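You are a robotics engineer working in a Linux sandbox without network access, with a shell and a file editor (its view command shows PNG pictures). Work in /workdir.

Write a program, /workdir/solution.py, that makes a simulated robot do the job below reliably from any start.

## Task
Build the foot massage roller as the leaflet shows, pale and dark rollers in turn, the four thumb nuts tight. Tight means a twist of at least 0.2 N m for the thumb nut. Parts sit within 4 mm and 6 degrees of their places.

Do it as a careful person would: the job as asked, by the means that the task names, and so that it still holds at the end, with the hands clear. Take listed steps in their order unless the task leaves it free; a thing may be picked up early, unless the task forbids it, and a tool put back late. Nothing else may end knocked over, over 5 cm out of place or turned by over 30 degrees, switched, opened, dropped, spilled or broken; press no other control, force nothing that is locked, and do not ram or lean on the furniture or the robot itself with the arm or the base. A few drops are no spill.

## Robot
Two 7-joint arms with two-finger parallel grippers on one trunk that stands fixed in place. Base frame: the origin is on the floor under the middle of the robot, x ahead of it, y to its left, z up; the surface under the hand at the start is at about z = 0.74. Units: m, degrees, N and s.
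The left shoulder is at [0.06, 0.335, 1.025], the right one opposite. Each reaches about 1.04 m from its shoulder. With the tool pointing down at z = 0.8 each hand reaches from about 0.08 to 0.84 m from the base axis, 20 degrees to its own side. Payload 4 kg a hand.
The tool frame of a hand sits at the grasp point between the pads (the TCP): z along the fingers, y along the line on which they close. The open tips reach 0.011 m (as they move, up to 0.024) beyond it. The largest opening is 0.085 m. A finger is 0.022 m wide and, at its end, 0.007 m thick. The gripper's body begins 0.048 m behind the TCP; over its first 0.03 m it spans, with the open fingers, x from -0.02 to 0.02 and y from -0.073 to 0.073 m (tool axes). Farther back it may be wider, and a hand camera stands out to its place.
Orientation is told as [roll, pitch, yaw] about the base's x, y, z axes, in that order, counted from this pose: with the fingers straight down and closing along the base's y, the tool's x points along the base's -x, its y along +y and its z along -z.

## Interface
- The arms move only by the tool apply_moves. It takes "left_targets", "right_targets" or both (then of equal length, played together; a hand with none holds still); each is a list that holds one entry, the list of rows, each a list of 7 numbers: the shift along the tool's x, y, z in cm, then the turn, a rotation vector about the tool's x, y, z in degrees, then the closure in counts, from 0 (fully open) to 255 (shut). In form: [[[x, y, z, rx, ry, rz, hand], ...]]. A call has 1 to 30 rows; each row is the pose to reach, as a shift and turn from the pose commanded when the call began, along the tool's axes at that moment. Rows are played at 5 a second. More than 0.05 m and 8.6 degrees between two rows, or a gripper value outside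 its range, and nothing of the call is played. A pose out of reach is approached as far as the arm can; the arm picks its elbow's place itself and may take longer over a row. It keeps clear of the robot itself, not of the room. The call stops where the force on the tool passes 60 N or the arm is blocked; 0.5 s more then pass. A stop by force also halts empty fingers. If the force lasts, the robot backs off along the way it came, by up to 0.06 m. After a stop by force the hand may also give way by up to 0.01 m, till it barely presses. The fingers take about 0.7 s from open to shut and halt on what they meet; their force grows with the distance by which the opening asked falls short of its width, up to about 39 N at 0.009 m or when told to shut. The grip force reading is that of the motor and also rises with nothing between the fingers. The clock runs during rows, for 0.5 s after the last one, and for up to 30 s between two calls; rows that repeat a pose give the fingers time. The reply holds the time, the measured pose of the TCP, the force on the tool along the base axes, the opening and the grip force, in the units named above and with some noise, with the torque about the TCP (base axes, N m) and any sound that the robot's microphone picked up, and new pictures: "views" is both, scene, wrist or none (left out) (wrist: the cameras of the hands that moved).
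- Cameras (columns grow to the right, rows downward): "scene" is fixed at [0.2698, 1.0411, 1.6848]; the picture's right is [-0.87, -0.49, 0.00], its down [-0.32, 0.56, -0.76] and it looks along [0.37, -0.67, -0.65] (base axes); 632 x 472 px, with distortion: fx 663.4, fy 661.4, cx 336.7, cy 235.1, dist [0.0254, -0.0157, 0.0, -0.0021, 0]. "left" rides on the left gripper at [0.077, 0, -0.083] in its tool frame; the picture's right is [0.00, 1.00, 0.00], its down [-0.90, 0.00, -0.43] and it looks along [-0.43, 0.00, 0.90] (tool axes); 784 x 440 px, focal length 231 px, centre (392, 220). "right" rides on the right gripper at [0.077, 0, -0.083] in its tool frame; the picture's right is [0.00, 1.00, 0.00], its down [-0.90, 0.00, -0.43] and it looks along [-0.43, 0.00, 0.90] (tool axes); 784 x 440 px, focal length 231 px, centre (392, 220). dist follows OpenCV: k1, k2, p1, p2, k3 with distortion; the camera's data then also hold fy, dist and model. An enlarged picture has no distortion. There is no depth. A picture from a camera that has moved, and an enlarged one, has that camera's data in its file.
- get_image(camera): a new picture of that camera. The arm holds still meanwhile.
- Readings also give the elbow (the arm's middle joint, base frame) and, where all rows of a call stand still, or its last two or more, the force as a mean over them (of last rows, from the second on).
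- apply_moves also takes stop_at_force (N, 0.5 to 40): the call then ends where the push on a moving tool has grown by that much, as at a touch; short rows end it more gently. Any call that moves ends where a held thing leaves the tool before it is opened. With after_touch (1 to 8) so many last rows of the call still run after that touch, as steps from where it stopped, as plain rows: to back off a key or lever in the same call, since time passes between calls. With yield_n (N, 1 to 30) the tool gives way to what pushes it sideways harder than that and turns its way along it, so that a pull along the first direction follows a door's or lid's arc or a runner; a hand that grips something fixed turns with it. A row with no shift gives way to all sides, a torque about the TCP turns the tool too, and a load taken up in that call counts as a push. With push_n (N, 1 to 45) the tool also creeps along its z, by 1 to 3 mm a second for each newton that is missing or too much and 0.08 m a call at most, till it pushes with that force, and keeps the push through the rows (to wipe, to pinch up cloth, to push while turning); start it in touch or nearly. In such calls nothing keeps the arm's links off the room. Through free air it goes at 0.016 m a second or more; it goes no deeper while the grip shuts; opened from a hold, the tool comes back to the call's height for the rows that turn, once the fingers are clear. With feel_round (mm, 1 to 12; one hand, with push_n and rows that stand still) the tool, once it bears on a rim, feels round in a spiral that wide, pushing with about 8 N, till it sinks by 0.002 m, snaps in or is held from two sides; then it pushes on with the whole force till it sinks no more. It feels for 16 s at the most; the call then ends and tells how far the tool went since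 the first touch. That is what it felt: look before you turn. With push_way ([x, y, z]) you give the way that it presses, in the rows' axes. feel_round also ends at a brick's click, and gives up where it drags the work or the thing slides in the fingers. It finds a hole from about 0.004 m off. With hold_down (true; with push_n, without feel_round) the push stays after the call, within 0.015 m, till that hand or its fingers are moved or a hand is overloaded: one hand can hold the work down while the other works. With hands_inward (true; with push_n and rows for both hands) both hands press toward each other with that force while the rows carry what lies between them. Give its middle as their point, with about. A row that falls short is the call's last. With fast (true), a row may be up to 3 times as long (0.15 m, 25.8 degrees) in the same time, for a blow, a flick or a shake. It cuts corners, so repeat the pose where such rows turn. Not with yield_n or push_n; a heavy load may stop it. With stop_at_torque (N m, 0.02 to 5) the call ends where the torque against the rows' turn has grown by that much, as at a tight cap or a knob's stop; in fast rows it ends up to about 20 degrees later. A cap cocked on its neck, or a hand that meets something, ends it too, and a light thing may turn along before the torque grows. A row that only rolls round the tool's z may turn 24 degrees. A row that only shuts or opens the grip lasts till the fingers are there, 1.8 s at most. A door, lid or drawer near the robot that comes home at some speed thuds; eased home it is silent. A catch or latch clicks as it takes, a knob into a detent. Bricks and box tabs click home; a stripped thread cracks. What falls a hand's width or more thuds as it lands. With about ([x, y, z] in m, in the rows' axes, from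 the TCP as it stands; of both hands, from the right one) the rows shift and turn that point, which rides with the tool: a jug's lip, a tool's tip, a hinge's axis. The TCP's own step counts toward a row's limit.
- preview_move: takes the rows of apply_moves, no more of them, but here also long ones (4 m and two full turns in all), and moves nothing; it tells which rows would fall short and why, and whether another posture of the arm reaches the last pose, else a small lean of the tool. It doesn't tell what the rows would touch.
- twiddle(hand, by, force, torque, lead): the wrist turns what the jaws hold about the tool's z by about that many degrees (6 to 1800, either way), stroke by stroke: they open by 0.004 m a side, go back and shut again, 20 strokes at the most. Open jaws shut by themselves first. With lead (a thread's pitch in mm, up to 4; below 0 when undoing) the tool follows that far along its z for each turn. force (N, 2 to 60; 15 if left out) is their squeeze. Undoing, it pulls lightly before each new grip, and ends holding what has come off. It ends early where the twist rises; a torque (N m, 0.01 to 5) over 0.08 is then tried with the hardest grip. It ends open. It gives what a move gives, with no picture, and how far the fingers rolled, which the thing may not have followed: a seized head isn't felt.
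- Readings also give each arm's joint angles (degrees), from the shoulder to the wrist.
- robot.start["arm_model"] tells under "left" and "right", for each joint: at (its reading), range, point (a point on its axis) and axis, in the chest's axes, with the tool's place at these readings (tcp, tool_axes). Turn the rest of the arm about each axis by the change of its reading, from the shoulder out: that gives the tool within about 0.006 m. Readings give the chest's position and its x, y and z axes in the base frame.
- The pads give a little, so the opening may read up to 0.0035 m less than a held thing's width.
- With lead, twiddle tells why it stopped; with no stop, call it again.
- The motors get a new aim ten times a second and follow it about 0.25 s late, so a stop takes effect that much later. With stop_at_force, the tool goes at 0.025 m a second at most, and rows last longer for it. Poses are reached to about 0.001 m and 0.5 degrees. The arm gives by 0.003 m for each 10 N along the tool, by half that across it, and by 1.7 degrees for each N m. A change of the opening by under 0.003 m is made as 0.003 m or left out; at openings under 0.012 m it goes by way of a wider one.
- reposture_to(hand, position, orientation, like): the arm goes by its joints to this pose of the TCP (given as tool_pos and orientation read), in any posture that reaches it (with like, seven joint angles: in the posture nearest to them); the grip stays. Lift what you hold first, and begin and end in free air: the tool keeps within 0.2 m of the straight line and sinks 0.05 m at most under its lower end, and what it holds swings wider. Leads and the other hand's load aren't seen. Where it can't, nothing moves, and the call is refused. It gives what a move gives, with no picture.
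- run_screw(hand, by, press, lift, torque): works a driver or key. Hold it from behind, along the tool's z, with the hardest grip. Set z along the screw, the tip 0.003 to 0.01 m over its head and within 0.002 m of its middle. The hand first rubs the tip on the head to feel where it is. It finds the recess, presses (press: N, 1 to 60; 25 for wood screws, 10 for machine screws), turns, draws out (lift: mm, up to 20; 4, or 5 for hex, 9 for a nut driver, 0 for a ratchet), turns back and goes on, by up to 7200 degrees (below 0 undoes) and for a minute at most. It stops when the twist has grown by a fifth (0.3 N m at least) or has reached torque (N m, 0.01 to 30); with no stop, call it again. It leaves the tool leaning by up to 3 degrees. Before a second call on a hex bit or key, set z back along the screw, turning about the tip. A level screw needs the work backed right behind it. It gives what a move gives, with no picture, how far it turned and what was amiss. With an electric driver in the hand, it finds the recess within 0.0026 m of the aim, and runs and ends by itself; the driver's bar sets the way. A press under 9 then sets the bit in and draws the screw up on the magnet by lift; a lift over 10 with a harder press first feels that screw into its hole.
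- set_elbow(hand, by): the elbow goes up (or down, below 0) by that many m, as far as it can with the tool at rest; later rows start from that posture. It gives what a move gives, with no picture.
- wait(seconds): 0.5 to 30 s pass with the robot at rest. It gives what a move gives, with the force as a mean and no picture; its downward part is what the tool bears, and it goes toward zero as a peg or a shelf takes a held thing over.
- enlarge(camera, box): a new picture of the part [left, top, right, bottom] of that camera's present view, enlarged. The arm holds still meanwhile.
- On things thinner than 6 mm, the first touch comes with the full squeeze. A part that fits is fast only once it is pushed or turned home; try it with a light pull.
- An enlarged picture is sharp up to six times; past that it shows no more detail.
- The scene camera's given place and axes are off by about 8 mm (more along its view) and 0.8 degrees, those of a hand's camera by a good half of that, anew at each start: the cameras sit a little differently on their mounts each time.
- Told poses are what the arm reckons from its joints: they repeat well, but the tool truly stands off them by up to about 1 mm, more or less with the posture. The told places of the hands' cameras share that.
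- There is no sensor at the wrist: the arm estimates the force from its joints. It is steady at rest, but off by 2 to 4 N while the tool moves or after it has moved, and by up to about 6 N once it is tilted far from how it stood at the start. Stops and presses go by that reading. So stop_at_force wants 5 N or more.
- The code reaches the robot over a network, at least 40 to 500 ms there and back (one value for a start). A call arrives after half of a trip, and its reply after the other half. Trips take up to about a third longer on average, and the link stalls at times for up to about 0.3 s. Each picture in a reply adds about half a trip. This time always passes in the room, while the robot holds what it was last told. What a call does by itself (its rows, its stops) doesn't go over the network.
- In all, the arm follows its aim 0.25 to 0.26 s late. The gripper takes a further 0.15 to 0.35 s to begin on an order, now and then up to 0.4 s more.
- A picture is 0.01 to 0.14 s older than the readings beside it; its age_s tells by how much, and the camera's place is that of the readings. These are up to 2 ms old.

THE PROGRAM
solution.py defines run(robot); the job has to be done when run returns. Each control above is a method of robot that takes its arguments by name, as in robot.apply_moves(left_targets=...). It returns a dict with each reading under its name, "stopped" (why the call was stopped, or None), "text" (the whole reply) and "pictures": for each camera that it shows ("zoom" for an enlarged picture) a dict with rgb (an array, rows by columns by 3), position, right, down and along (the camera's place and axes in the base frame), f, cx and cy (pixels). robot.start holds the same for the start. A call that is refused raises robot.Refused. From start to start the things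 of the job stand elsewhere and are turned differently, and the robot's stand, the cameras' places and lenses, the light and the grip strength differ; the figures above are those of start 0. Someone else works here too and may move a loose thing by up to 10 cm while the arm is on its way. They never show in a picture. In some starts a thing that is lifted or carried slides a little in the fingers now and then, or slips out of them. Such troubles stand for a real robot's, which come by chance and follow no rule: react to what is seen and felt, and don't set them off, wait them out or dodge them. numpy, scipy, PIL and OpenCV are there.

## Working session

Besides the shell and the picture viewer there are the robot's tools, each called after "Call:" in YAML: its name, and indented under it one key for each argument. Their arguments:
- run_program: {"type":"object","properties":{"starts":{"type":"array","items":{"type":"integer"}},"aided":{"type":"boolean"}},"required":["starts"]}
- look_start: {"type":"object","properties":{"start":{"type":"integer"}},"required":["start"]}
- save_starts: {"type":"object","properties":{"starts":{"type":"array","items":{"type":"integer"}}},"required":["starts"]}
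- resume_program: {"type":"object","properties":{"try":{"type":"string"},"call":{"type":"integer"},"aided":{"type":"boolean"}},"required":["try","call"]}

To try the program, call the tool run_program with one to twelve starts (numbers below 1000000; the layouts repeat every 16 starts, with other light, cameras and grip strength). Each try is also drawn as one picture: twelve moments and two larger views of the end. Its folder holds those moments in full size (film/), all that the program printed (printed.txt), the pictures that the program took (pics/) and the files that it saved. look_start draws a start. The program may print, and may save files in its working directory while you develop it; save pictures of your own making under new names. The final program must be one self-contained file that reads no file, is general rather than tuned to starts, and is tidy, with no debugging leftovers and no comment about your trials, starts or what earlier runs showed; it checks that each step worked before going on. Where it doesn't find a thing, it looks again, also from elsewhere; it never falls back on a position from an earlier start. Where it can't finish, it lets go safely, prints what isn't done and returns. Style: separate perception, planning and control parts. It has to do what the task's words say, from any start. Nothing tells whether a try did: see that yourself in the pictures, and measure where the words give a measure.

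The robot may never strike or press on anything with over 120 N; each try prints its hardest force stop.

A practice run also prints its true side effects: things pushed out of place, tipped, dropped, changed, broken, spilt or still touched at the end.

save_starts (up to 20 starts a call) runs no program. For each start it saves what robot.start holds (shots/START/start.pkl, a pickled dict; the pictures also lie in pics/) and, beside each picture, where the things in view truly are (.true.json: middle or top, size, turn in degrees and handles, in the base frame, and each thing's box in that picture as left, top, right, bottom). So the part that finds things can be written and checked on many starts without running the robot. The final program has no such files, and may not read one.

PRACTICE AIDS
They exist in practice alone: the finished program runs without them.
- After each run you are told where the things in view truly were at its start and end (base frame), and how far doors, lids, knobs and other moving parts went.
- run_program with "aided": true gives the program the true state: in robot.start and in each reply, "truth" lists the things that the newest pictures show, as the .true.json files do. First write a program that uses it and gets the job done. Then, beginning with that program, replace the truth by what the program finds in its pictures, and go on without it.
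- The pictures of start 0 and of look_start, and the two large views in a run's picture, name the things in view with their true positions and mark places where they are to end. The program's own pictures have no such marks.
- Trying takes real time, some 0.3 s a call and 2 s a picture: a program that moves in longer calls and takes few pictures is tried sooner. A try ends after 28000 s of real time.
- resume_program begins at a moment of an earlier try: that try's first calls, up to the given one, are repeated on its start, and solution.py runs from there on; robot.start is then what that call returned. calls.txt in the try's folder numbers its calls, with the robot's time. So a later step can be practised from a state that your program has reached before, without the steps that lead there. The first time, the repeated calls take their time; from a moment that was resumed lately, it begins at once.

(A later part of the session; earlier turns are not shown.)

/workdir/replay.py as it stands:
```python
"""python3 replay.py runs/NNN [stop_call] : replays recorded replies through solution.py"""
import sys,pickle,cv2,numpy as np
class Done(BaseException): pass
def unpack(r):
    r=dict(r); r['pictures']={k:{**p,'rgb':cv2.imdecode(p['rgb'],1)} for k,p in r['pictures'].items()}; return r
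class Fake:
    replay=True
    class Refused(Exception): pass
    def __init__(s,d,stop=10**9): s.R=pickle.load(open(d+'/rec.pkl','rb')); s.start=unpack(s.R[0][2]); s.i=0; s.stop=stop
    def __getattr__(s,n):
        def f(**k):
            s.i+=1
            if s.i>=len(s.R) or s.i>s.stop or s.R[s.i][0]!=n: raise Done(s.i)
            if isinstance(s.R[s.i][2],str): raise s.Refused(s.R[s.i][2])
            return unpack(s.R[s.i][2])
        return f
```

```bash
cd /workdir && cat src/e_job.py src/z_dev.py
```

```text
# --------------------------------------------------------------------------------------
# The job
# --------------------------------------------------------------------------------------

IN_HAND = np.array([0.001, 0.0005, 0.005, 1e-5, 0.05, 0.005])
ATTEMPTS = 7
NUT_TORQUE, NUT_PITCH, NUT_SINK = 0.45, 1.0, 0.0033
BENEATH = {"pale": ("bar",), "rail": ROLLERS, "nut": ("rail",)}


class Job:
    """Fills the base's seats in the leaflet's order, checking each and mending what goes wrong."""

    def __init__(self, robot):
        self.robot, self.scene = robot, Scene()
        self.arms = {side: Arm(robot, side) for side in (LEFT, RIGHT)}

    def arm(self, side):
        """The arm of that side, with the other one out of its way."""
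        self.arms[-side].go_home()
        return self.arms[side]

    def still_to_do(self):
        return [seat for seat in SEATS if seat not in self.scene.filled]

    # Finding the parts

    def sweep(self, number):
        views = []
        for side in self.arms:
            arm = self.arm(side)
            arm.opening = WIDE
            seen = [arm.look_from(pose) for pose in survey_poses(side, number)]
            if arm.camera.table is None:
                arm.camera.table = table_colour(seen)
            views += seen
        return views

    def calibrate(self, views):
        """Finds the base, and from views of it the error of both cameras."""
        scene = self.scene
        for guess in candidates("base", views, scene.MIDDLE, scene.EXTENT, 0.0)[:1]:
            for side in (RIGHT, LEFT):
                arm = self.arm(side)
                own = [view for view in views if view.camera is arm.camera]
                own += [arm.look_from(pose) for pose in calibration_poses(side, guess)]
                fit([guess], own, search=0.016, calibrate=True)
                arm.camera.margin = 0.002
                fit([guess], own, search=0.004, calibrate=True)
                if support(guess, own) < LEAST_SUPPORT["base"]:
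                    arm.camera.error = np.zeros(6)
                    return False
            return True
        return False

    def survey(self, calibrated=True):
        """Finds all parts anew, sweeping the table from up to three lines of sight."""
        scene, all_views = self.scene, []
        scene.base, scene.loose = None, []
        for number in range(3):
            views = self.sweep(number)
            calibrated = calibrated or self.calibrate(views)
            if calibrated:
                all_views += views
                scene.take_stock(views, scene.MIDDLE, scene.EXTENT)
                if not scene.missing():
                    break
        if scene.base:
            scene.map_ground(all_views)

    def look_around(self, place):
        """Checks the parts near a place, and looks for the missing ones there."""
        scene = self.scene
        arm = self.arm(LEFT if place[1] > 0 else RIGHT)
        arm.opening = WIDE
        views = [arm.look_from(viewpoint(np.clip(place[0] + dx, 0.56, 0.78), place[1] + dy * arm.side, 0.29, 180 * arm.side))
                 for dx, dy in ((0.0, -0.09), (-0.07, 0.0), (0.03, 0.0), (0.0, 0.09))]
        for part in [part for part in scene.loose if part.distance(place) < 0.12]:
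            if not track(part, views, scene.things()):
                scene.loose.remove(part)
        if scene.base.distance(place) < 0.12 and not track(scene.base, views, scene.things(), search=0.010):
            scene.base = None
        scene.take_stock(views, place[:2], np.array([0.2, 0.2]))

    def recover(self, setback):
        """Empties the hands and brings what is known of the table up to date."""
        for arm in self.arms.values():
            self.empty_hand(arm)
        if setback.place is not None and self.scene.base:
            self.look_around(setback.place)
        if setback.place is None or self.scene.missing():
            self.survey()

    def empty_hand(self, arm):
        if arm.held:
            arm.move(arm.pose.at_height(max(arm.pose.point[2], TRAVEL)))
            self.put_down(arm, self.scene.free_spot(arm.load, [arm.side]))
        elif arm.opening == SHUT:
            arm.set_fingers(arm.gap + 0.010)
        if arm.pose.point[2] < TRAVEL - 0.003:
            arm.move(arm.pose.at_height(TRAVEL))

    # Taking and moving loose parts

    def confirm(self, arm, part, search=0.006):
        """Makes sure from the arm's last picture that a part lies where it was, and refines its place."""
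        view, others = arm.view(), self.scene.things()
        if in_sight(part, view, others) and not track(part, [view], others, search=search):
            raise Setback(f"the {part.kind} part is not where it was", part.centre)

    def pick(self, part, grasp):
        """Comes down on a part in stages, looking at each, and grips it."""
        arm = self.arm(grasp.side)
        arm.opening = grasp.opening(part.kind)
        arm.travel(grasp.pose(part).at_height(max(TRAVEL, part.top + 0.05)), look=True)
        self.confirm(arm, part)
        arm.move(grasp.pose(part).shifted((2 * part.half[2] + 0.006) * UP), look=True, shift=0.02)
        self.confirm(arm, part)
        if arm.descend(grasp.pose(part), 12, look=True):
            raise Setback(f"the fingers met something at the {part.kind} part", part.centre)
        self.confirm(arm, part, 0.003)
        arm.settle(grasp.pose(part))
        arm.set_fingers(SHUT, look=True)
        if abs(arm.gap - GRIPS[part.kind].width) > 0.003:
            raise Setback(f"the fingers did not shut on the {part.kind} part", part.centre)
        forward = ahead(arm.pose.yaw)
        if part.kind == "nut":
            part.axes = spin(arm.pose.yaw + 180)
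        elif part.axes[:, 0] @ forward < 0:
            part.axes = part.axes @ spin(180)
        track(part, [arm.view()], self.scene.things(), search=0.002)
        self.scene.loose.remove(part)
        arm.load = part

    def check_load(self, arm):
        """Sees from the arm's last picture how the held part has slid."""
        load, view = arm.load, arm.view()
        if track(load, [view], (), IN_HAND, 0.005) and picture_shift(arm.load, load, view) > 1.5:
            arm.load = load

    def carry(self, arm, target, yaw, foot):
        """Lifts the held part, and brings it over a target with its foot at some height."""
        foot = max(foot, self.scene.carrying_lift(arm.load, target))
        arm.move(arm.pose.shifted(max(foot - arm.load.foot, 0) * UP), shift=0.02)
        arm.move(arm.pose_to_put(target, yaw, foot - target.foot), look=True)

    def put_down(self, arm, spot):
        if spot is None:
            raise Setback("there is no free place on the table")
        yaw = arm.pose.yaw if spot.kind == "nut" else 180 * arm.side
        others = self.scene.obstacles()
        if spot.kind == "nut" and (grasp := grasp_for(spot, arm.side, others, arm.pose.pitch < 10)):
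            yaw = grasp.yaw
        self.carry(arm, spot, yaw, TABLE)
        self.check_load(arm)
        arm.descend(arm.pose_to_put(spot, yaw, -0.001), 9)
        arm.let_go(0.010)
        self.scene.loose.append(spot)

    def relocate(self, part, sides, kept_free=()):
        """Moves a part to a free place where these hands can take it."""
        scene = self.scene
        spot = scene.free_spot(part, sides, kept_free)
        nearer = LEFT if part.centre[1] > 0 else RIGHT
        for for_seating, side in product((True, False), (nearer, -nearer)):
            grasp = grasp_for(part, side, scene.obstacles(), for_seating)
            if grasp and spot and replace(grasp, yaw=180 * side).pose(spot).within_reach(side):
                self.pick(part, grasp)
                return self.put_down(self.arms[side], spot)
        raise Setback(f"the {part.kind} part cannot be taken where it lies")

    def fetch(self, seat):
        """Takes a part for a seat: the nearest that lies well, else one that is moved first."""
        scene = self.scene
        goal = seat.part_on(scene.base).centre
        parts = sorted((part for part in scene.loose if part.kind == seat.kind),
                       key=lambda part: np.linalg.norm(part.centre - goal) - 10 * (part.foot > TABLE + 0.012))
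        if not parts:
            raise Setback(f"no {seat.kind} part is to be found")
        for part in parts:
            level = part.tilt < 4 or part.kind != "nut"
            if level and (grasp := grasp_for(part, seat.side, scene.obstacles(), True)):
                return self.pick(part, grasp)
        self.relocate(parts[0], [seat.side])
        return self.fetch(seat)

    # Bringing the base within reach

    def draw_base(self, goal):
        """Pinches the two near studs and slides the base to a goal."""
        base, arms = self.scene.base, list(self.arms.values())
        for height in (TRAVEL, STUD_TIP + 0.032):
            for arm in arms:
                arm.opening = 0.04
                arm.move(drawing_pose(base, arm.side).at_height(height), look=True)
                self.confirm(arm, base)
        for arm in arms:
            if arm.descend(drawing_pose(base, arm.side), 12):
                raise Setback("the fingers met something at a stud", base.centre)
        for arm in arms:
            arm.opening = SHUT
        move_together(arms, [[arm.pose] * 5 for arm in arms])
        if not all(0.003 < arm.gap < 0.009 for arm in arms):
            raise Setback("the fingers did not shut on the studs", base.centre)
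        path = base_path(base, goal, 20)
        move_together(arms, [[drawing_pose(step, arm.side) for step in path] for arm in arms])
        self.scene.base = goal
        for arm in arms:
            arm.opening = 0.03
        move_together(arms, [[arm.pose] * 3 for arm in arms])
        for arm in arms:
            arm.move(arm.pose.at_height(TRAVEL + 0.02), look=True)
        self.confirm(arms[-1], goal)

    def bring_base_near(self):
        scene = self.scene
        if seats_within_reach(scene.base):
            return
        goal = scene.base_goal()
        while nut := scene.nut_in_the_way(goal):
            self.relocate(nut, [LEFT if nut.centre[1] > goal.centre[1] else RIGHT], base_path(scene.base, goal))
        for arm in self.arms.values():
            arm.travel(arm.pose.at_height(max(arm.pose.point[2], TRAVEL)))
            arm.go_home()
        self.draw_base(goal)

    # Filling the seats

    def sits(self, seat, views):
        """The part that the views show in a seat, if it sits well there; else None."""
        wanted = seat.part_on(self.scene.base)
        others = [thing for thing in self.scene.things() if np.linalg.norm(thing.centre - wanted.centre) > 0.001]
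        part = replace(wanted)
        if not track(part, views, others, SEATED, 0.004):
            return None
        good = np.linalg.norm(part.centre - wanted.centre) < 0.0035 and abs(part.top - wanted.top) < 0.004
        return part if good else None

    def inspect(self, arm, seat):
        """Two views over a seat with the empty hand, from which the base's place is refined."""
        base = self.scene.base
        pose = seat.hand_pose(base).at_height(TRAVEL + 0.01)
        if seat.kind in BEAMS:
            shifts = [base.axes @ [-0.03, np.sign(seat.y) * 0.02, 0.0], base.axes @ [0.0, np.sign(seat.y) * 0.02, -0.01]]
        elif seat.kind in ROLLERS:
            shifts = [base.axes @ [0.0, -0.11, 0.02], base.axes @ [0.0, 0.0, 0.0]]
        else:
            shifts = [base.axes @ [np.sign(seat.x) * 0.09, -0.03, 0.0], base.axes @ [0.0, 0.0, -0.01]]
        arm.opening = 0.06
        views = [arm.look_from(pose.shifted(shift)) for shift in shifts]
        if not track(base, views, self.scene.things() + [seat.part_on(base)]):
            raise Setback("the base is not where it was", base.centre)
        return views

    def aim(self, arm, seat):
        """Where a seat's part has to go. Checks first what it is to rest on."""
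        scene = self.scene
        views = self.inspect(arm, seat)
        target = seat.part_on(scene.base)
        if seat.kind in ROLLERS:
            bars = [self.sits(bar, views) for bar in SEATS if bar.kind == "bar"]
            if all(bars):
                middle = (bars[0].centre + bars[1].centre) / 2
                target.centre = target.centre + (middle - scene.base.centre) * [1, 1, 0]
        return target

    def base_stays(self, arm):
        """Makes sure from the arm's last picture that the base has not moved since it was aimed at."""
        base = replace(self.scene.base)
        others = self.scene.things()[1:] + [arm.load]
        view = arm.view()
        if in_sight(base, view, others) and not (
                track(base, [view], others, RESTING, 0.003) and np.linalg.norm(base.centre - self.scene.base.centre) < 0.002):
            raise Setback("the base has moved", base.centre)

    def set_beam(self, arm, target, yaw):
        """Threads a bar or rail onto two studs and takes it down to its seat."""
        self.carry(arm, target, yaw, STUD_TIP + 0.02)
        self.base_stays(arm)
        self.check_load(arm)
        over = STUD_TIP + 0.005 - target.foot
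        arm.move(arm.pose_to_put(target, yaw, over), look=True, shift=0.01)
        self.check_load(arm)
        arm.settle(arm.pose_to_put(target, yaw, over))
        arm.descend(arm.pose_to_put(target, yaw, -0.003), 9)
        for radius in (0.001, 0.0015, 0.002, 0.003):
            height = arm.load.centre[2] - target.centre[2]
            if height < 0.002 or (height < 0.006 and radius > 0.0015):
                break
            arm.work_in(arm.pose_to_put(target, yaw, height), 6, radius, 0.5)
        if arm.load.centre[2] > target.centre[2] + 0.012:
            raise Setback(f"the {target.kind} does not go down on the studs", target.centre)

    def set_roller(self, arm, target, yaw):
        """Lowers a roller between the bars until its axle lies in the notches."""
        self.carry(arm, target, yaw, STUD_TIP + 0.01)
        self.base_stays(arm)
        self.check_load(arm)
        arm.move(arm.pose_to_put(target, yaw, 0.026), shift=0.01)
        arm.settle(arm.pose_to_put(target, yaw, 0.026))
        arm.descend(arm.pose_to_put(target, yaw, -0.003), 7)
        for radius in (0.002, 0.003):
            if arm.load.centre[2] < target.centre[2] + 0.008:
                return
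            arm.work_in(arm.pose, 5, radius, 0.0)
        if arm.load.centre[2] > target.centre[2] + 0.012:
            raise Setback("the roller does not go down into its notches", target.centre)

    def set_nut(self, arm, target, yaw):
        """Puts a nut on its stud's tip, so that it sinks onto the thread."""
        self.carry(arm, target, yaw, STUD_TIP + 0.025)
        self.base_stays(arm)
        self.check_load(arm)
        if arm.load.tilt > 4 or arm.held.centre[2] > 0.0235 or np.hypot(*arm.held.centre[:2]) > 0.0015:
            raise Setback("the nut has slid in the fingers", target.centre)
        on_tip = STUD_TIP - target.foot
        arm.move(arm.pose_to_put(target, yaw, on_tip + 0.004), shift=0.01)
        arm.settle(arm.pose_to_put(target, yaw, on_tip + 0.004))
        arm.descend(arm.pose_to_put(target, yaw, on_tip - NUT_SINK - 0.003), 6, look=True)
        self.check_load(arm)
        if arm.load.foot > STUD_TIP - 0.002:
            arm.play([arm.pose] * 2, True, push_n=6, feel_round=3)
            self.check_load(arm)
        if arm.load.foot > STUD_TIP - 0.002:
            raise Setback("the nut does not find its stud", target.centre)

    def tighten(self, arm, target):
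        """Runs a started nut down until the twist has risen to the torque asked."""
        pose = Grasp(arm.side, 0.0, 0.0).pose(target).shifted(0.002 * UP)
        for _ in range(5):
            arm.twiddle(by=1080, force=15, torque=NUT_TORQUE, lead=NUT_PITCH)
            if "torque" in (arm.stopped or ""):
                return
            if arm.stopped:
                break
            arm.move(replace(arm.pose.at_height(pose.point[2]), pitch=0.0))
        raise Setback(f"the nut did not come tight: {arm.stopped}", target.centre)

    def fill(self, seat):
        scene = self.scene
        arm = self.arm(seat.side)
        target = self.aim(arm, seat)
        self.fetch(seat)
        yaw = seat.hand_yaw(scene.base)
        if seat.kind == "nut":
            self.set_nut(arm, target, yaw)
            self.tighten(arm, target)
        elif seat.kind in ROLLERS:
            self.set_roller(arm, target, yaw)
            arm.let_go(0.010)
        else:
            self.set_beam(arm, target, yaw)
            arm.let_go(0.008)
        if not self.sits(seat, self.inspect(arm, seat)):
            raise Setback(f"the {seat.name} does not sit in its place", target.centre)
        scene.filled.append(seat)

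    def build(self):
        for arm in self.arms.values():
            arm.get_ready()
        self.survey(calibrated=False)
        setback, failures = None, 0
        while self.still_to_do() and failures < ATTEMPTS:
            try:
                if setback:
                    self.recover(setback)
                if not self.scene.base:
                    raise Setback("the base is not to be found")
                self.bring_base_near()
                self.fill(self.still_to_do()[0])
                setback, failures = None, 0
            except Setback as trouble:
                setback, failures = trouble, failures + 1
                print(f"{self.still_to_do()[0].name}: {trouble}")

    def retire(self):
        for arm in self.arms.values():
            for step in (self.empty_hand, Arm.go_home):
                with suppress(Setback, self.robot.Refused):
                    step(arm)


def run(robot):
    job = Job(robot)
    try:
        job.build()
    except (Setback, robot.Refused) as trouble:
        print(f"Stopped: {trouble}")
    job.retire()
    left_over = [seat.name for seat in job.still_to_do()]
    print(f"Not done: {', '.join(left_over)}." if left_over else "The foot massage roller is built.")


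# ---- development logging (not part of the final program)
import pickle, time, traceback, sys
np.set_printoptions(precision=1, suppress=True, linewidth=170)
NAME={'roller base':'base','notched bar':'bar','top rail':'rail','ribbed roller':'pale','studded roller':'dark','thumb nut':'nut'}
LOG=[]; REC=[]; NOW={'clock':0,'truth':[], 'n':0}
def dlog(*a):
    LOG.append(f"#{NOW['n']} t{NOW['clock']:.0f} "+' '.join(str(x) for x in a))
def pack(r):
    r=dict(r); r['pictures']={k:{**p,'rgb':cv2.imencode('.png',p['rgb'])[1]} for k,p in (r.get('pictures') or {}).items()}; return r
class Spy:
    def __init__(s,robot): s.r=robot; s.start=robot.start; s.Refused=robot.Refused; s.live=type(robot).__name__!='Fake'; REC.append(('start',{},pack(robot.start)))
    def __getattr__(s,name):
        def call(**k):
            try: r=getattr(s.r,name)(**k)
            except s.Refused as e: REC.append((name,k,str(e))); dlog('REFUSED',name,e); raise
            NOW['n']+=1; NOW['clock']=r.get('clock',NOW['clock'])
            if r.get('pictures') and 'truth' in r: NOW['truth']=r['truth']
            if s.live: REC.append((name,k,pack(r)))
            o={a:b for a,b in k.items() if 'targets' not in a and a not in('views','push_way')}
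            if (o and name!='reposture_to') or r.get('stopped'):
                h='left' if ('left_targets' in k or k.get('hand')=='left') else 'right'
                extra=[l for l in r['text'].split('\n') if any(w in l for w in('rolled','strokes','sound','felt','since the first'))]
                dlog('   ',name[:7],o,'z',r[h+'_tool_pos'][2],'F',r[h+'_wrist_force'],'gap',r[h+'_finger_gap'],(r.get('stopped') or '')[:60],*extra)
            return r
        return call
def true_of(p):
    T=[t for t in NOW['truth'] if NAME.get(t['name'])==p.kind]
    if not T: return ''
    t=min(T,key=lambda t:np.linalg.norm(t['centre']-p.centre)); d=(p.centre-t['centre'])*1000
    if p.kind=='base': d[2]=0
    return f"err{d} dyaw {0 if p.kind=='nut' else wrap(p.yaw-t['yaw']+(90 if p.kind in ROLLERS else 0),180):.1f} truetilt {t['tilt']}"
_track=track
def track(part,views,others,doubt=LYING,search=0.006):
    was=replace(part); ok=_track(part,views,others,doubt,search); who=sys._getframe(1).f_code.co_name
    if who=='confirm': who=sys._getframe(2).f_code.co_name
    oth=[o for o in others if o is not part]; q=part
    if not ok: q=replace(part); fit([q],views,oth,doubt,search)
    if ok or who!='discover': dlog(' ',who,part.kind,'ok' if ok else 'FAIL',(q.centre*1000),f'tilt {q.tilt:.1f} sup {support(q,views,oth):.2f} moved',was.to_local(q.centre)*1000,f'px {picture_shift(was,q,views[0]):.1f}',true_of(q))
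    return ok
def _wrap(cls,name,after=None):
    f=getattr(cls,name)
    def g(self,*a,**k):
        if not after: dlog(name,*[getattr(x,'name',None) or (f'{x.kind}{x.centre*1000} {x.yaw:.0f}' if isinstance(x,Part) else x if isinstance(x,(Grasp,Setback)) else '') for x in a])
        r=f(self,*a,**k)
        if after: dlog('  ',name,after(self,r,*a))
        return r
    setattr(cls,name,g)
for n in ('fill','pick','put_down','recover','draw_base','survey'): _wrap(Job,n)
_wrap(Arm,'settle',lambda s,r,p,*a:f'{(s.pose.point-p.point)*1000} {s.pose.yaw-p.yaw:.2f}')
_wrap(Job,'set_nut',lambda s,r,arm,t,y:f'held {arm.held.centre*1000} foot {arm.load.foot:.4f}')
_run=run
def run(robot):
    t=time.process_time()
    try: _run(Spy(robot))
    except BaseException: traceback.print_exc(file=sys.stdout)
    print(f"clock {NOW['clock']:.0f} calls {NOW['n']} cpu {time.process_time()-t:.0f}")
    if type(robot).__name__!='Fake':
        open('log.txt','w').write('\n'.join(LOG)+'\n'); pickle.dump(REC,open('rec.pkl','wb'))
```

```bash
cd /workdir; ls runs | tail -30; cat tmp/ed.py tmp/resume.py; grep -n "twiddle" runs/015_start148/log.txt | head -40
```

```text
009_start103
009_start107
009_start109
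009_start110
009_start111
009_start96
009_start97
009_start98
010_start112
010_start114
010_start117
010_start123
011_start112
011_start123
012_start128
012_start130
012_start133
012_start139
013_start128
013_start130
013_start133
013_start139
014_start128
015_start145
015_start147
015_start148
015_start150
015_start151
015_start153
016_start148
def sub(f,a,b,n=1):
    f='/workdir/src/'+{'a':'a_kit','b':'b_see','c':'c_plan','d':'d_control','e':'e_job','z':'z_dev'}[f]+'.py'
    s=open(f).read(); assert s.count(a)>=1,(f,a); open(f,'w').write(s.replace(a,b) if n==0 else s.replace(a,b,n))
def cut(f,a,b,new):
    f='/workdir/src/'+{'a':'a_kit','b':'b_see','c':'c_plan','d':'d_control','e':'e_job','z':'z_dev'}[f]+'.py'
    s=open(f).read(); i=s.index(a); j=s.index(b,i+1) if b else len(s); open(f,'w').write(s[:i]+new+s[j:])
"""resume.py run call : appends to solution.py the job's state at that call (a 'fill' or 'recover' line of log.txt)"""
import sys,base64,zlib; sys.path.insert(0,'/workdir')
from replay import *
import os
run,N=sys.argv[1],int(sys.argv[2]); f=f'/workdir/{run}/snap{N}.txt'
if not os.path.exists(f):
    G={'__name__':'sol'}; exec(open(f'/workdir/{run}/solution.py').read(),G); snap={}
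    def hook(name):
        f0=getattr(G['Job'],name)
        def g(self,*a):
            if G['NOW']['n']==N and not snap:
                s=self.scene; P=lambda p:p and dict(vars(p))
                snap.update(base=P(s.base),filled=[x.name for x in s.filled],loose=[P(p) for p in s.loose],cradles=[P(p) for p in s.cradles],room=s.room,
                  arms={k:dict(camera=dict(vars(v.camera)),place=v.camera_place,opening=v.opening,held=P(v.held)) for k,v in self.arms.items()},setback=(str(a[0]),a[0].place) if name=='recover' else None)
                raise Done()
            return f0(self,*a)
        setattr(G['Job'],name,g)
    hook('fill'); hook('recover')
    import io,contextlib
    with contextlib.redirect_stdout(io.StringIO()): G['run'](Fake(f'/workdir/{run}',N))
    assert snap; open(f,'w').write(base64.b64encode(zlib.compress(pickle.dumps(snap))).decode())
open('/workdir/solution.py','a').write(f'''
import base64,zlib
SNAP=pickle.loads(zlib.decompress(base64.b64decode("{open(f).read()}")))
def _arm_init(self,robot,side):
    a=SNAP['arms'][side]; self.robot,self.side,self.name=robot,side,"left" if side==LEFT else "right"
    self.camera=Camera(); vars(self.camera).update(a['camera']); self.held=a['held'] and Part(**a['held']); self.opening=a['opening']; self.camera_place=a['place']; self.read(robot.start)
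Arm.__init__=_arm_init; Arm.get_ready=lambda s:None
_survey=Job.survey
def _first(self,*a,**k):
    Job.survey=_survey; s=self.scene; s.base=SNAP['base'] and Part(**SNAP['base']); s.filled=[x for x in SEATS if x.name in SNAP['filled']]
    s.loose=[Part(**p) for p in SNAP['loose']]; s.cradles=[Part(**p) for p in SNAP['cradles']]; s.room=SNAP['room']
    if SNAP['setback']: self.recover(Setback(*SNAP['setback']))
Job.survey=_first
''')
239:#290 t659     twiddle {'hand': 'left', 'by': 1080, 'force': 15, 'torque': 0.45, 'lead': 1.0} z 0.8312 F [0.9, -1.4, 0.0] gap 0.0385  fingers rolled: 810.0 strokes: 6
240:#292 t719     twiddle {'hand': 'left', 'by': 1080, 'force': 15, 'torque': 0.45, 'lead': 1.0} z 0.8279 F [1.3, -1.6, 1.4] gap 0.0385  fingers rolled: 720.0 strokes: 5
241:#294 t789     twiddle {'hand': 'left', 'by': 1080, 'force': 15, 'torque': 0.45, 'lead': 1.0} z 0.8281 F [0.5, -1.2, 0.0] gap 0.0385 the twist at the wrist rose to the torque asked for fingers rolled: 693.0 strokes: 6
259:#315 t889     twiddle {'hand': 'left', 'by': 1080, 'force': 15, 'torque': 0.45, 'lead': 1.0} z 0.831 F [-0.1, -1.3, 0.2] gap 0.0385  fingers rolled: 840.0 strokes: 6
260:#317 t950     twiddle {'hand': 'left', 'by': 1080, 'force': 15, 'torque': 0.45, 'lead': 1.0} z 0.828 F [1.6, -1.4, 1.0] gap 0.0385  fingers rolled: 720.0 strokes: 5
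261:#319 t1012     twiddle {'hand': 'left', 'by': 1080, 'force': 15, 'torque': 0.45, 'lead': 1.0} z 0.8277 F [0.9, -1.4, 0.6] gap 0.0388  fingers rolled: 720.0 strokes: 5
262:#321 t1063     twiddle {'hand': 'left', 'by': 1080, 'force': 15, 'torque': 0.45, 'lead': 1.0} z 0.8293 F [1.3, -2.4, 0.0] gap 0.0388 the twist at the wrist rose to the torque asked for fingers rolled: 255.0 strokes: 5
281:#343 t1167     twiddle {'hand': 'right', 'by': 1080, 'force': 15, 'torque': 0.45, 'lead': 1.0} z 0.8291 F [0.5, -1.1, 1.2] gap 0.0385  fingers rolled: 950.0 strokes: 6
282:#345 t1227     twiddle {'hand': 'right', 'by': 1080, 'force': 15, 'torque': 0.45, 'lead': 1.0} z 0.8264 F [1.2, -3.5, 1.5] gap 0.0381  fingers rolled: 720.0 strokes: 5
283:#347 t1304     twiddle {'hand': 'right', 'by': 1080, 'force': 15, 'torque': 0.45, 'lead': 1.0} z 0.8274 F [1.0, -1.5, 0.8] gap 0.0385  fingers rolled: 608.0 strokes: 7
284:#349 t1367     twiddle {'hand': 'right', 'by': 1080, 'force': 15, 'torque': 0.45, 'lead': 1.0} z 0.8282 F [1.5, -1.1, 0.6] gap 0.0385  fingers rolled: 368.0 strokes: 8
285:#351 t1447     twiddle {'hand': 'right', 'by': 1080, 'force': 15, 'torque': 0.45, 'lead': 1.0} z 0.8286 F [0.9, -2.5, -0.5] gap 0.0385  fingers rolled: 357.0 strokes: 10
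305:#374 t1543     twiddle {'hand': 'right', 'by': 1080, 'force': 15, 'torque': 0.45, 'lead': 1.0} z 0.8237 F [0.6, -2.0, 0.5] gap 0.0385 the twist at the wrist rose to the torque asked for fingers rolled: 346.0 strokes: 7
322:#393 t1644     twiddle {'hand': 'right', 'by': 1080, 'force': 15, 'torque': 0.45, 'lead': 1.0} z 0.8308 F [0.9, -2.4, 1.8] gap 0.0388  fingers rolled: 970.0 strokes: 6
323:#395 t1706     twiddle {'hand': 'right', 'by': 1080, 'force': 15, 'torque': 0.45, 'lead': 1.0} z 0.8273 F [0.1, -1.7, -0.7] gap 0.0385  fingers rolled: 720.0 strokes: 5
324:#397 t1772     twiddle {'hand': 'right', 'by': 1080, 'force': 15, 'torque': 0.45, 'lead': 1.0} z 0.8293 F [0.7, -1.8, 0.4] gap 0.0385  fingers rolled: 567.0 strokes: 6
325:#399 t1820     twiddle {'hand': 'right', 'by': 1080, 'force': 15, 'torque': 0.45, 'lead': 1.0} z 0.8292 F [1.6, -1.6, -0.1] gap 0.0385 the twist at the wrist rose to the torque asked for fingers rolled: 335.0 strokes: 4
```

View /workdir/start0/pics/000_scene.png

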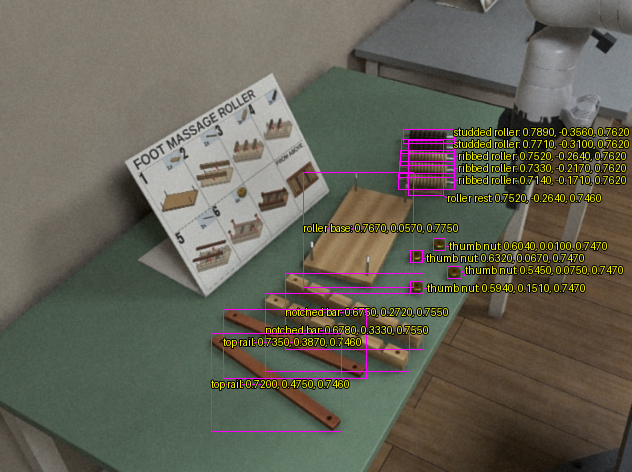

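```bash
cd /workdir && cat runs/016_start148/printed.txt | cut -c1-330 | head -50; sed -n 275,330p runs/015_start148/log.txt | cut -c1-220
```

```text
open yaw -60.0 tz 0.07 gap 0.0385 grip 0.1 [(167.0, 0.807)] [-90.0] None
shut yaw -60.0 tz 0.08 gap 0.0252 grip 35.1 [(167.0, 0.807)] [-90.0] None
undo yaw -57.6 tz -0.11 gap 0.0252 grip 34.9 [(167.0, 0.807)] [-90.0] None
undo yaw -54.7 tz -0.26 gap 0.0252 grip 34.6 [(167.0, 0.807)] [-90.0] None
undo yaw -51.8 tz -0.19 gap 0.0255 grip 34.8 [(169.0, 0.807)] [-90.0] None
undo yaw -48.7 tz -0.2 gap 0.0255 grip 34.8 [(172.0, 0.807)] [-90.0] None
undo yaw -45.4 tz -0.06 gap 0.0255 grip 35.1 [(175.0, 0.807)] [-90.0] None
do yaw -47.7 tz 0.29 gap 0.0252 grip 35.0 [(175.0, 0.807)] [-90.0] None
do yaw -50.5 tz 0.33 gap 0.0252 grip 34.6 [(175.0, 0.807)] [-90.0] None
do yaw -53.5 tz 0.43 gap 0.0252 grip 34.8 [(174.0, 0.807)] [-90.0] None
do yaw -56.4 tz 0.48 gap 0.0252 grip 34.9 [(172.0, 0.807)] [-90.0] None
do yaw -59.3 tz 0.49 gap 0.0255 grip 35.1 [(170.0, 0.807)] [-90.0] None
do yaw -62.4 tz 0.42 gap 0.0255 grip 34.3 [(169.0, 0.807)] [-90.0] None
do yaw -65.6 tz 0.33 gap 0.0259 grip 35.0 [(169.0, 0.807)] [-90.0] None
do yaw -68.4 tz 0.42 gap 0.0259 grip 34.5 [(169.0, 0.807)] [-90.0] None
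do yaw -71.7 tz 0.23 gap 0.0259 grip 34.8 [(169.0, 0.807)] [-90.0] None
do yaw -74.5 tz 0.23 gap 0.0259 grip 34.7 [(168.0, 0.807)] [-90.0] None
open yaw -74.8 tz 0.07 gap 0.0388 grip 0.0 [(168.0, 0.807)] [-90.0] None
shut yaw -74.8 tz 0.05 gap 0.0259 grip 34.9 [(168.0, 0.807)] [-90.0] None
undo yaw -72.7 tz -0.2 gap 0.0259 grip 34.8 [(169.0, 0.807)] [-90.0] None
undo yaw -69.5 tz -0.14 gap 0.0259 grip 34.6 [(169.0, 0.807)] [-90.0] None
undo yaw -66.0 tz 0.06 gap 0.0259 grip 35.0 [(169.0, 0.807)] [-90.0] None
undo yaw -63.2 tz -0.03 gap 0.0255 grip 34.5 [(169.0, 0.807)] [-90.0] None
undo yaw -60.0 tz 0.06 gap 0.0255 grip 34.6 [(169.0, 0.807)] [-90.0] None
undo yaw -45.4 tz -0.1 gap 0.0252 grip 34.9 [(177.0, 0.807)] [-89.0] None
stop0.1 yaw -46.8 tz -0.17 gap 0.0252 grip 34.9 [(178.0, 0.807)] [-89.0] stopped in row 2 (right hand): the torque grew by the amount asked; the commanded pose is now the measured one
 open yaw -46.1 tz 0.06 gap 0.0385 grip 0.1 [(179.0, 0.807)] [-89.0] None
stop0.2 yaw -50.5 tz 0.0 gap 0.0252 grip 34.4 [(175.0, 0.807)] [-89.0] stopped in row 3 (right hand): the torque grew by the amount asked; the commanded pose is now the measured one
 open yaw -50.3 tz 0.1 gap 0.0385 grip 0.0 [(175.0, 0.807)] [-89.0] None
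stop0.3 yaw -53.2 tz -0.09 gap 0.0252 grip 34.9 [(172.0, 0.807)] [-89.0] stopped in row 3 (right hand): the torque grew by the amount asked; the commanded pose is now the measured one
 open yaw -53.1 tz 0.12 gap 0.0385 grip 0.1 [(172.0, 0.807)] [-89.0] None
stop0.35 yaw -55.0 tz -0.03 gap 0.0252 grip 34.6 [(171.0, 0.807)] [-89.0] stopped in row 3 (right hand): the torque grew by the amount asked; the commanded pose is now the measured one
 open yaw -54.9 tz 0.17 gap 0.0385 grip 0.1 [(171.0, 0.807)] [-89.0] None
#339 t1097    settle [-0.2  0.3  0.3] -0.09
#340 t1098     apply_m {'stop_at_force': 6} z 0.8363 F [1.4, -1.0, 0.0] gap 0.0252 stopped in row 3 (right hand): the force on the tool changed
#341 t1100     apply_m {'stop_at_force': 6} z 0.8323 F [0.4, 0.2, 2.7] gap 0.0252 stopped in row 2 (right hand): the force on the tool changed
#342 t1101     apply_m {'stop_at_force': 6} z 0.8323 F [-2.0, 0.0, 4.0] gap 0.0252 
#342 t1101   check_load nut ok [720.6 -95.8 812.6] tilt 0.6 sup 0.64 moved [ 0.2  0.  -0.3] px 1.1 err[-0.4  0.2 -0.4] dyaw 0.0 truetilt 0
#342 t1101    set_nut held [-0.1 -0.3 19.4] foot 0.8059
#343 t1167     twiddle {'hand': 'right', 'by': 1080, 'force': 15, 'torque': 0.45, 'lead': 1.0} z 0.8291 F [0.5, -1.1, 1.2] gap 0.0385  fingers rolled: 950.0 strokes: 6
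#345 t1227     twiddle {'hand': 'right', 'by': 1080, 'force': 15, 'torque': 0.45, 'lead': 1.0} z 0.8264 F [1.2, -3.5, 1.5] gap 0.0381  fingers rolled: 720.0 strokes: 5
#347 t1304     twiddle {'hand': 'right', 'by': 1080, 'force': 15, 'torque': 0.45, 'lead': 1.0} z 0.8274 F [1.0, -1.5, 0.8] gap 0.0385  fingers rolled: 608.0 strokes: 7
#349 t1367     twiddle {'hand': 'right', 'by': 1080, 'force': 15, 'torque': 0.45, 'lead': 1.0} z 0.8282 F [1.5, -1.1, 0.6] gap 0.0385  fingers rolled: 368.0 strokes: 8
#351 t1447     twiddle {'hand': 'right', 'by': 1080, 'force': 15, 'torque': 0.45, 'lead': 1.0} z 0.8286 F [0.9, -2.5, -0.5] gap 0.0385  fingers rolled: 357.0 strokes: 10
#352 t1448 recover the nut did not come tight: None
#357 t1457   look_around base ok [660.2  31.8 750. ] tilt 0.0 sup 0.68 moved [-0.3  0.4  0. ] px 0.6 err[ 0.2 -0.2  0. ] dyaw 0.6 truetilt 0
#357 t1457   discover nut ok [550.5   9.3 745.9] tilt 0.1 sup 0.96 moved [-11.5   4.3 -19.1] px 5.7 err[-0.5  0.3 -1.1] dyaw 0.0 truetilt 0
#357 t1457   discover nut ok [551.2   9.1 747. ] tilt 0.0 sup 0.96 moved [ 0.7 -0.2 -0. ] px 0.7 err[ 0.2  0.1 -0. ] dyaw 0.0 truetilt 0
#357 t1457   discover nut ok [720.3 -95.6 806.1] tilt 1.6 sup 0.95 moved [ 0.4 -0.7  1.1] px 1.0 err[-0.7  0.4 -0.9] dyaw 0.0 truetilt 0
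#357 t1457 fill far right nut
#359 t1463   inspect base ok [660.3  31.7 750. ] tilt 0.0 sup 1.00 moved [0.2 0.  0. ] px 1.0 err[ 0.3 -0.3  0. ] dyaw 0.3 truetilt 0
#359 t1463 pick nut[720.3 -95.6 806.1] 0 Grasp(side=-1, yaw=np.float64(-90.0), pitch=0.0, shift=0.0, spare=0.014)
#360 t1465   pick nut ok [720.3 -96.3 806.1] tilt 1.6 sup 0.94 moved [ 0.  -0.7  0. ] px 0.9 err[-0.7 -0.3 -0.9] dyaw 0.0 truetilt 0
#361 t1466   pick nut ok [720.3 -95.7 806.1] tilt 1.6 sup 0.83 moved [-0.   0.6  0. ] px 1.0 err[-0.7  0.3 -0.9] dyaw 0.0 truetilt 0
#362 t1469     apply_m {'stop_at_force': 12} z 0.8256 F [2.4, -0.7, -0.7] gap 0.0399 
#362 t1469   pick nut ok [720.2 -96.1 806.1] tilt 1.6 sup 0.77 moved [-0.1 -0.4  0. ] px 0.7 err[-0.8 -0.1 -0.9] dyaw 0.0 truetilt 0
#365 t1472    settle [ 0.3  0.6 -0.4] 0.10
#366 t1473   pick nut ok [720.2 -96.2 806.1] tilt 0.0 sup 0.71 moved [-0.1  0.1  0. ] px 0.3 err[-0.8 -0.2 -0.9] dyaw 0.0 truetilt 0
#368 t1476   check_load nut ok [721.1 -94.4 842.3] tilt 2.7 sup 0.76 moved [ 0.5 -0.2  0. ] px 2.2 err[ 0.1 -0.4 -0.7] dyaw 0.0 truetilt 8
#372 t1481    settle [-0.4  0.5 -0.5] 0.11
#373 t1482     apply_m {'stop_at_force': 6} z 0.8317 F [2.2, -6.3, -6.0] gap 0.0252 
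#373 t1482   check_load nut ok [721.7 -97.  811.5] tilt 2.1 sup 0.73 moved [ 0.1  0.2 -0.3] px 0.4 err[-0.3  0.  -0.5] dyaw 0.0 truetilt 1
#373 t1482    set_nut held [-0.1 -0.1 19.9] foot 0.8041
#374 t1543     twiddle {'hand': 'right', 'by': 1080, 'force': 15, 'torque': 0.45, 'lead': 1.0} z 0.8237 F [0.6, -2.0, 0.5] gap 0.0385 the twist at the wrist rose to the torque asked for fingers rolled: 346.0 strokes: 7
#377 t1550   inspect base ok [659.3  27.6 750. ] tilt 0.0 sup 0.88 moved [ 4.1 -0.9 -0. ] px 6.8 err[ 0.3 -0.4  0. ] dyaw -0.0 truetilt 0
#377 t1550   sits nut ok [720.3 -99.1 806.8] tilt 0.4 sup 0.84 moved [ 0.3  1.1 -0.2] px 2.6 err[ 0.3 -0.1 -0.2] dyaw 0.0 truetilt 0
#377 t1550 fill near right nut
#379 t1554   inspect base ok [658.3  27.9 750. ] tilt 0.0 sup 1.00 moved [-0.4 -1.   0. ] px 1.6 err[-0.7 -0.1  0. ] dyaw -0.1 truetilt 0
#379 t1554 pick nut[550.  10. 747.] 0 Grasp(side=-1, yaw=np.float64(-180.0), pitch=0.0, shift=0.0, spare=0.014)
#380 t1558   pick nut ok [551.2   9.  747. ] tilt 0.0 sup 1.00 moved [ 1.2 -1.   0. ] px 1.9 err[0.2 0.  0. ] dyaw 0.0 truetilt 0
#381 t1560   pick nut ok [550.8   9.  747. ] tilt 0.0 sup 1.00 moved [-0.5 -0.1  0. ] px 0.8 err[-0.2 -0.   0. ] dyaw 0.0 truetilt 0
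#382 t1562     apply_m {'stop_at_force': 12} z 0.767 F [0.6, -0.1, 1.3] gap 0.0395 
#385 t1566    settle [ 0.3  0.5 -0.3] -0.10
#386 t1567   pick nut FAIL [551.    8.7 747. ] tilt 0.0 sup 0.58 moved [ 0.2 -0.3  0. ] px 0.8 err[-0.  -0.3  0. ] dyaw 0.0 truetilt 0
#388 t1573   check_load nut ok [ 599.9 -100.7  840.7] tilt 0.8 sup 0.69 moved [ 0.2 -0.1 -0.4] px 1.1 err[-1.1  0.3 -0.3] dyaw 0.0 truetilt 0
#390 t1576    settle [-0.   0.2  0.3] 0.10
#391 t1577     apply_m {'stop_at_force': 6} z 0.8373 F [2.4, -2.3, 0.1] gap 0.0259 stopped in row 3 (right hand): the force on the tool changed
#392 t1579     apply_m {'stop_at_force': 6} z 0.8327 F [0.7, -2.9, 3.6] gap 0.0259 
#392 t1579   check_load nut ok [ 600.4 -101.1  812.6] tilt 0.8 sup 0.74 moved [ 0.3 -0.2 -0.3] px 1.4 err[-0.6 -0.1 -0.4] dyaw 0.0 truetilt 0
#392 t1579    set_nut held [-0.1 -0.7 19.8] foot 0.8059
#393 t1644     twiddle {'hand': 'right', 'by': 1080, 'force': 15, 'torque': 0.45, 'lead': 1.0} z 0.8308 F [0.9, -2.4, 1.8] gap 0.0388  fingers rolled: 970.0 strokes: 6
#395 t1706     twiddle {'hand': 'right', 'by': 1080, 'force': 15, 'torque': 0.45, 'lead': 1.0} z 0.8273 F [0.1, -1.7, -0.7] gap 0.0385  fingers rolled: 720.0 strokes: 5
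#397 t1772     twiddle {'hand': 'right', 'by': 1080, 'force': 15, 'torque': 0.45, 'lead': 1.0} z 0.8293 F [0.7, -1.8, 0.4] gap 0.0385  fingers rolled: 567.0 strokes: 6
#399 t1820     twiddle {'hand': 'right', 'by': 1080, 'force': 15, 'torque': 0.45, 'lead': 1.0} z 0.8292 F [1.6, -1.6, -0.1] gap 0.0385 the twist at the wrist rose to the torque asked for fingers rolled: 335.0 strokes: 4
#402 t1828   inspect base ok [658.5  27.9 750. ] tilt 0.0 sup 1.00 moved [ 0.   0.2 -0. ] px 0.1 err[-0.5 -0.1  0. ] dyaw -0.2 truetilt 0
#402 t1828   sits nut ok [ 600.3 -100.7  806.7] tilt 0.6 sup 0.85 moved [ 0.2 -0.  -0.3] px 0.5 err[ 0.3  0.3 -0.3] dyaw 0.0 truetilt 0
```

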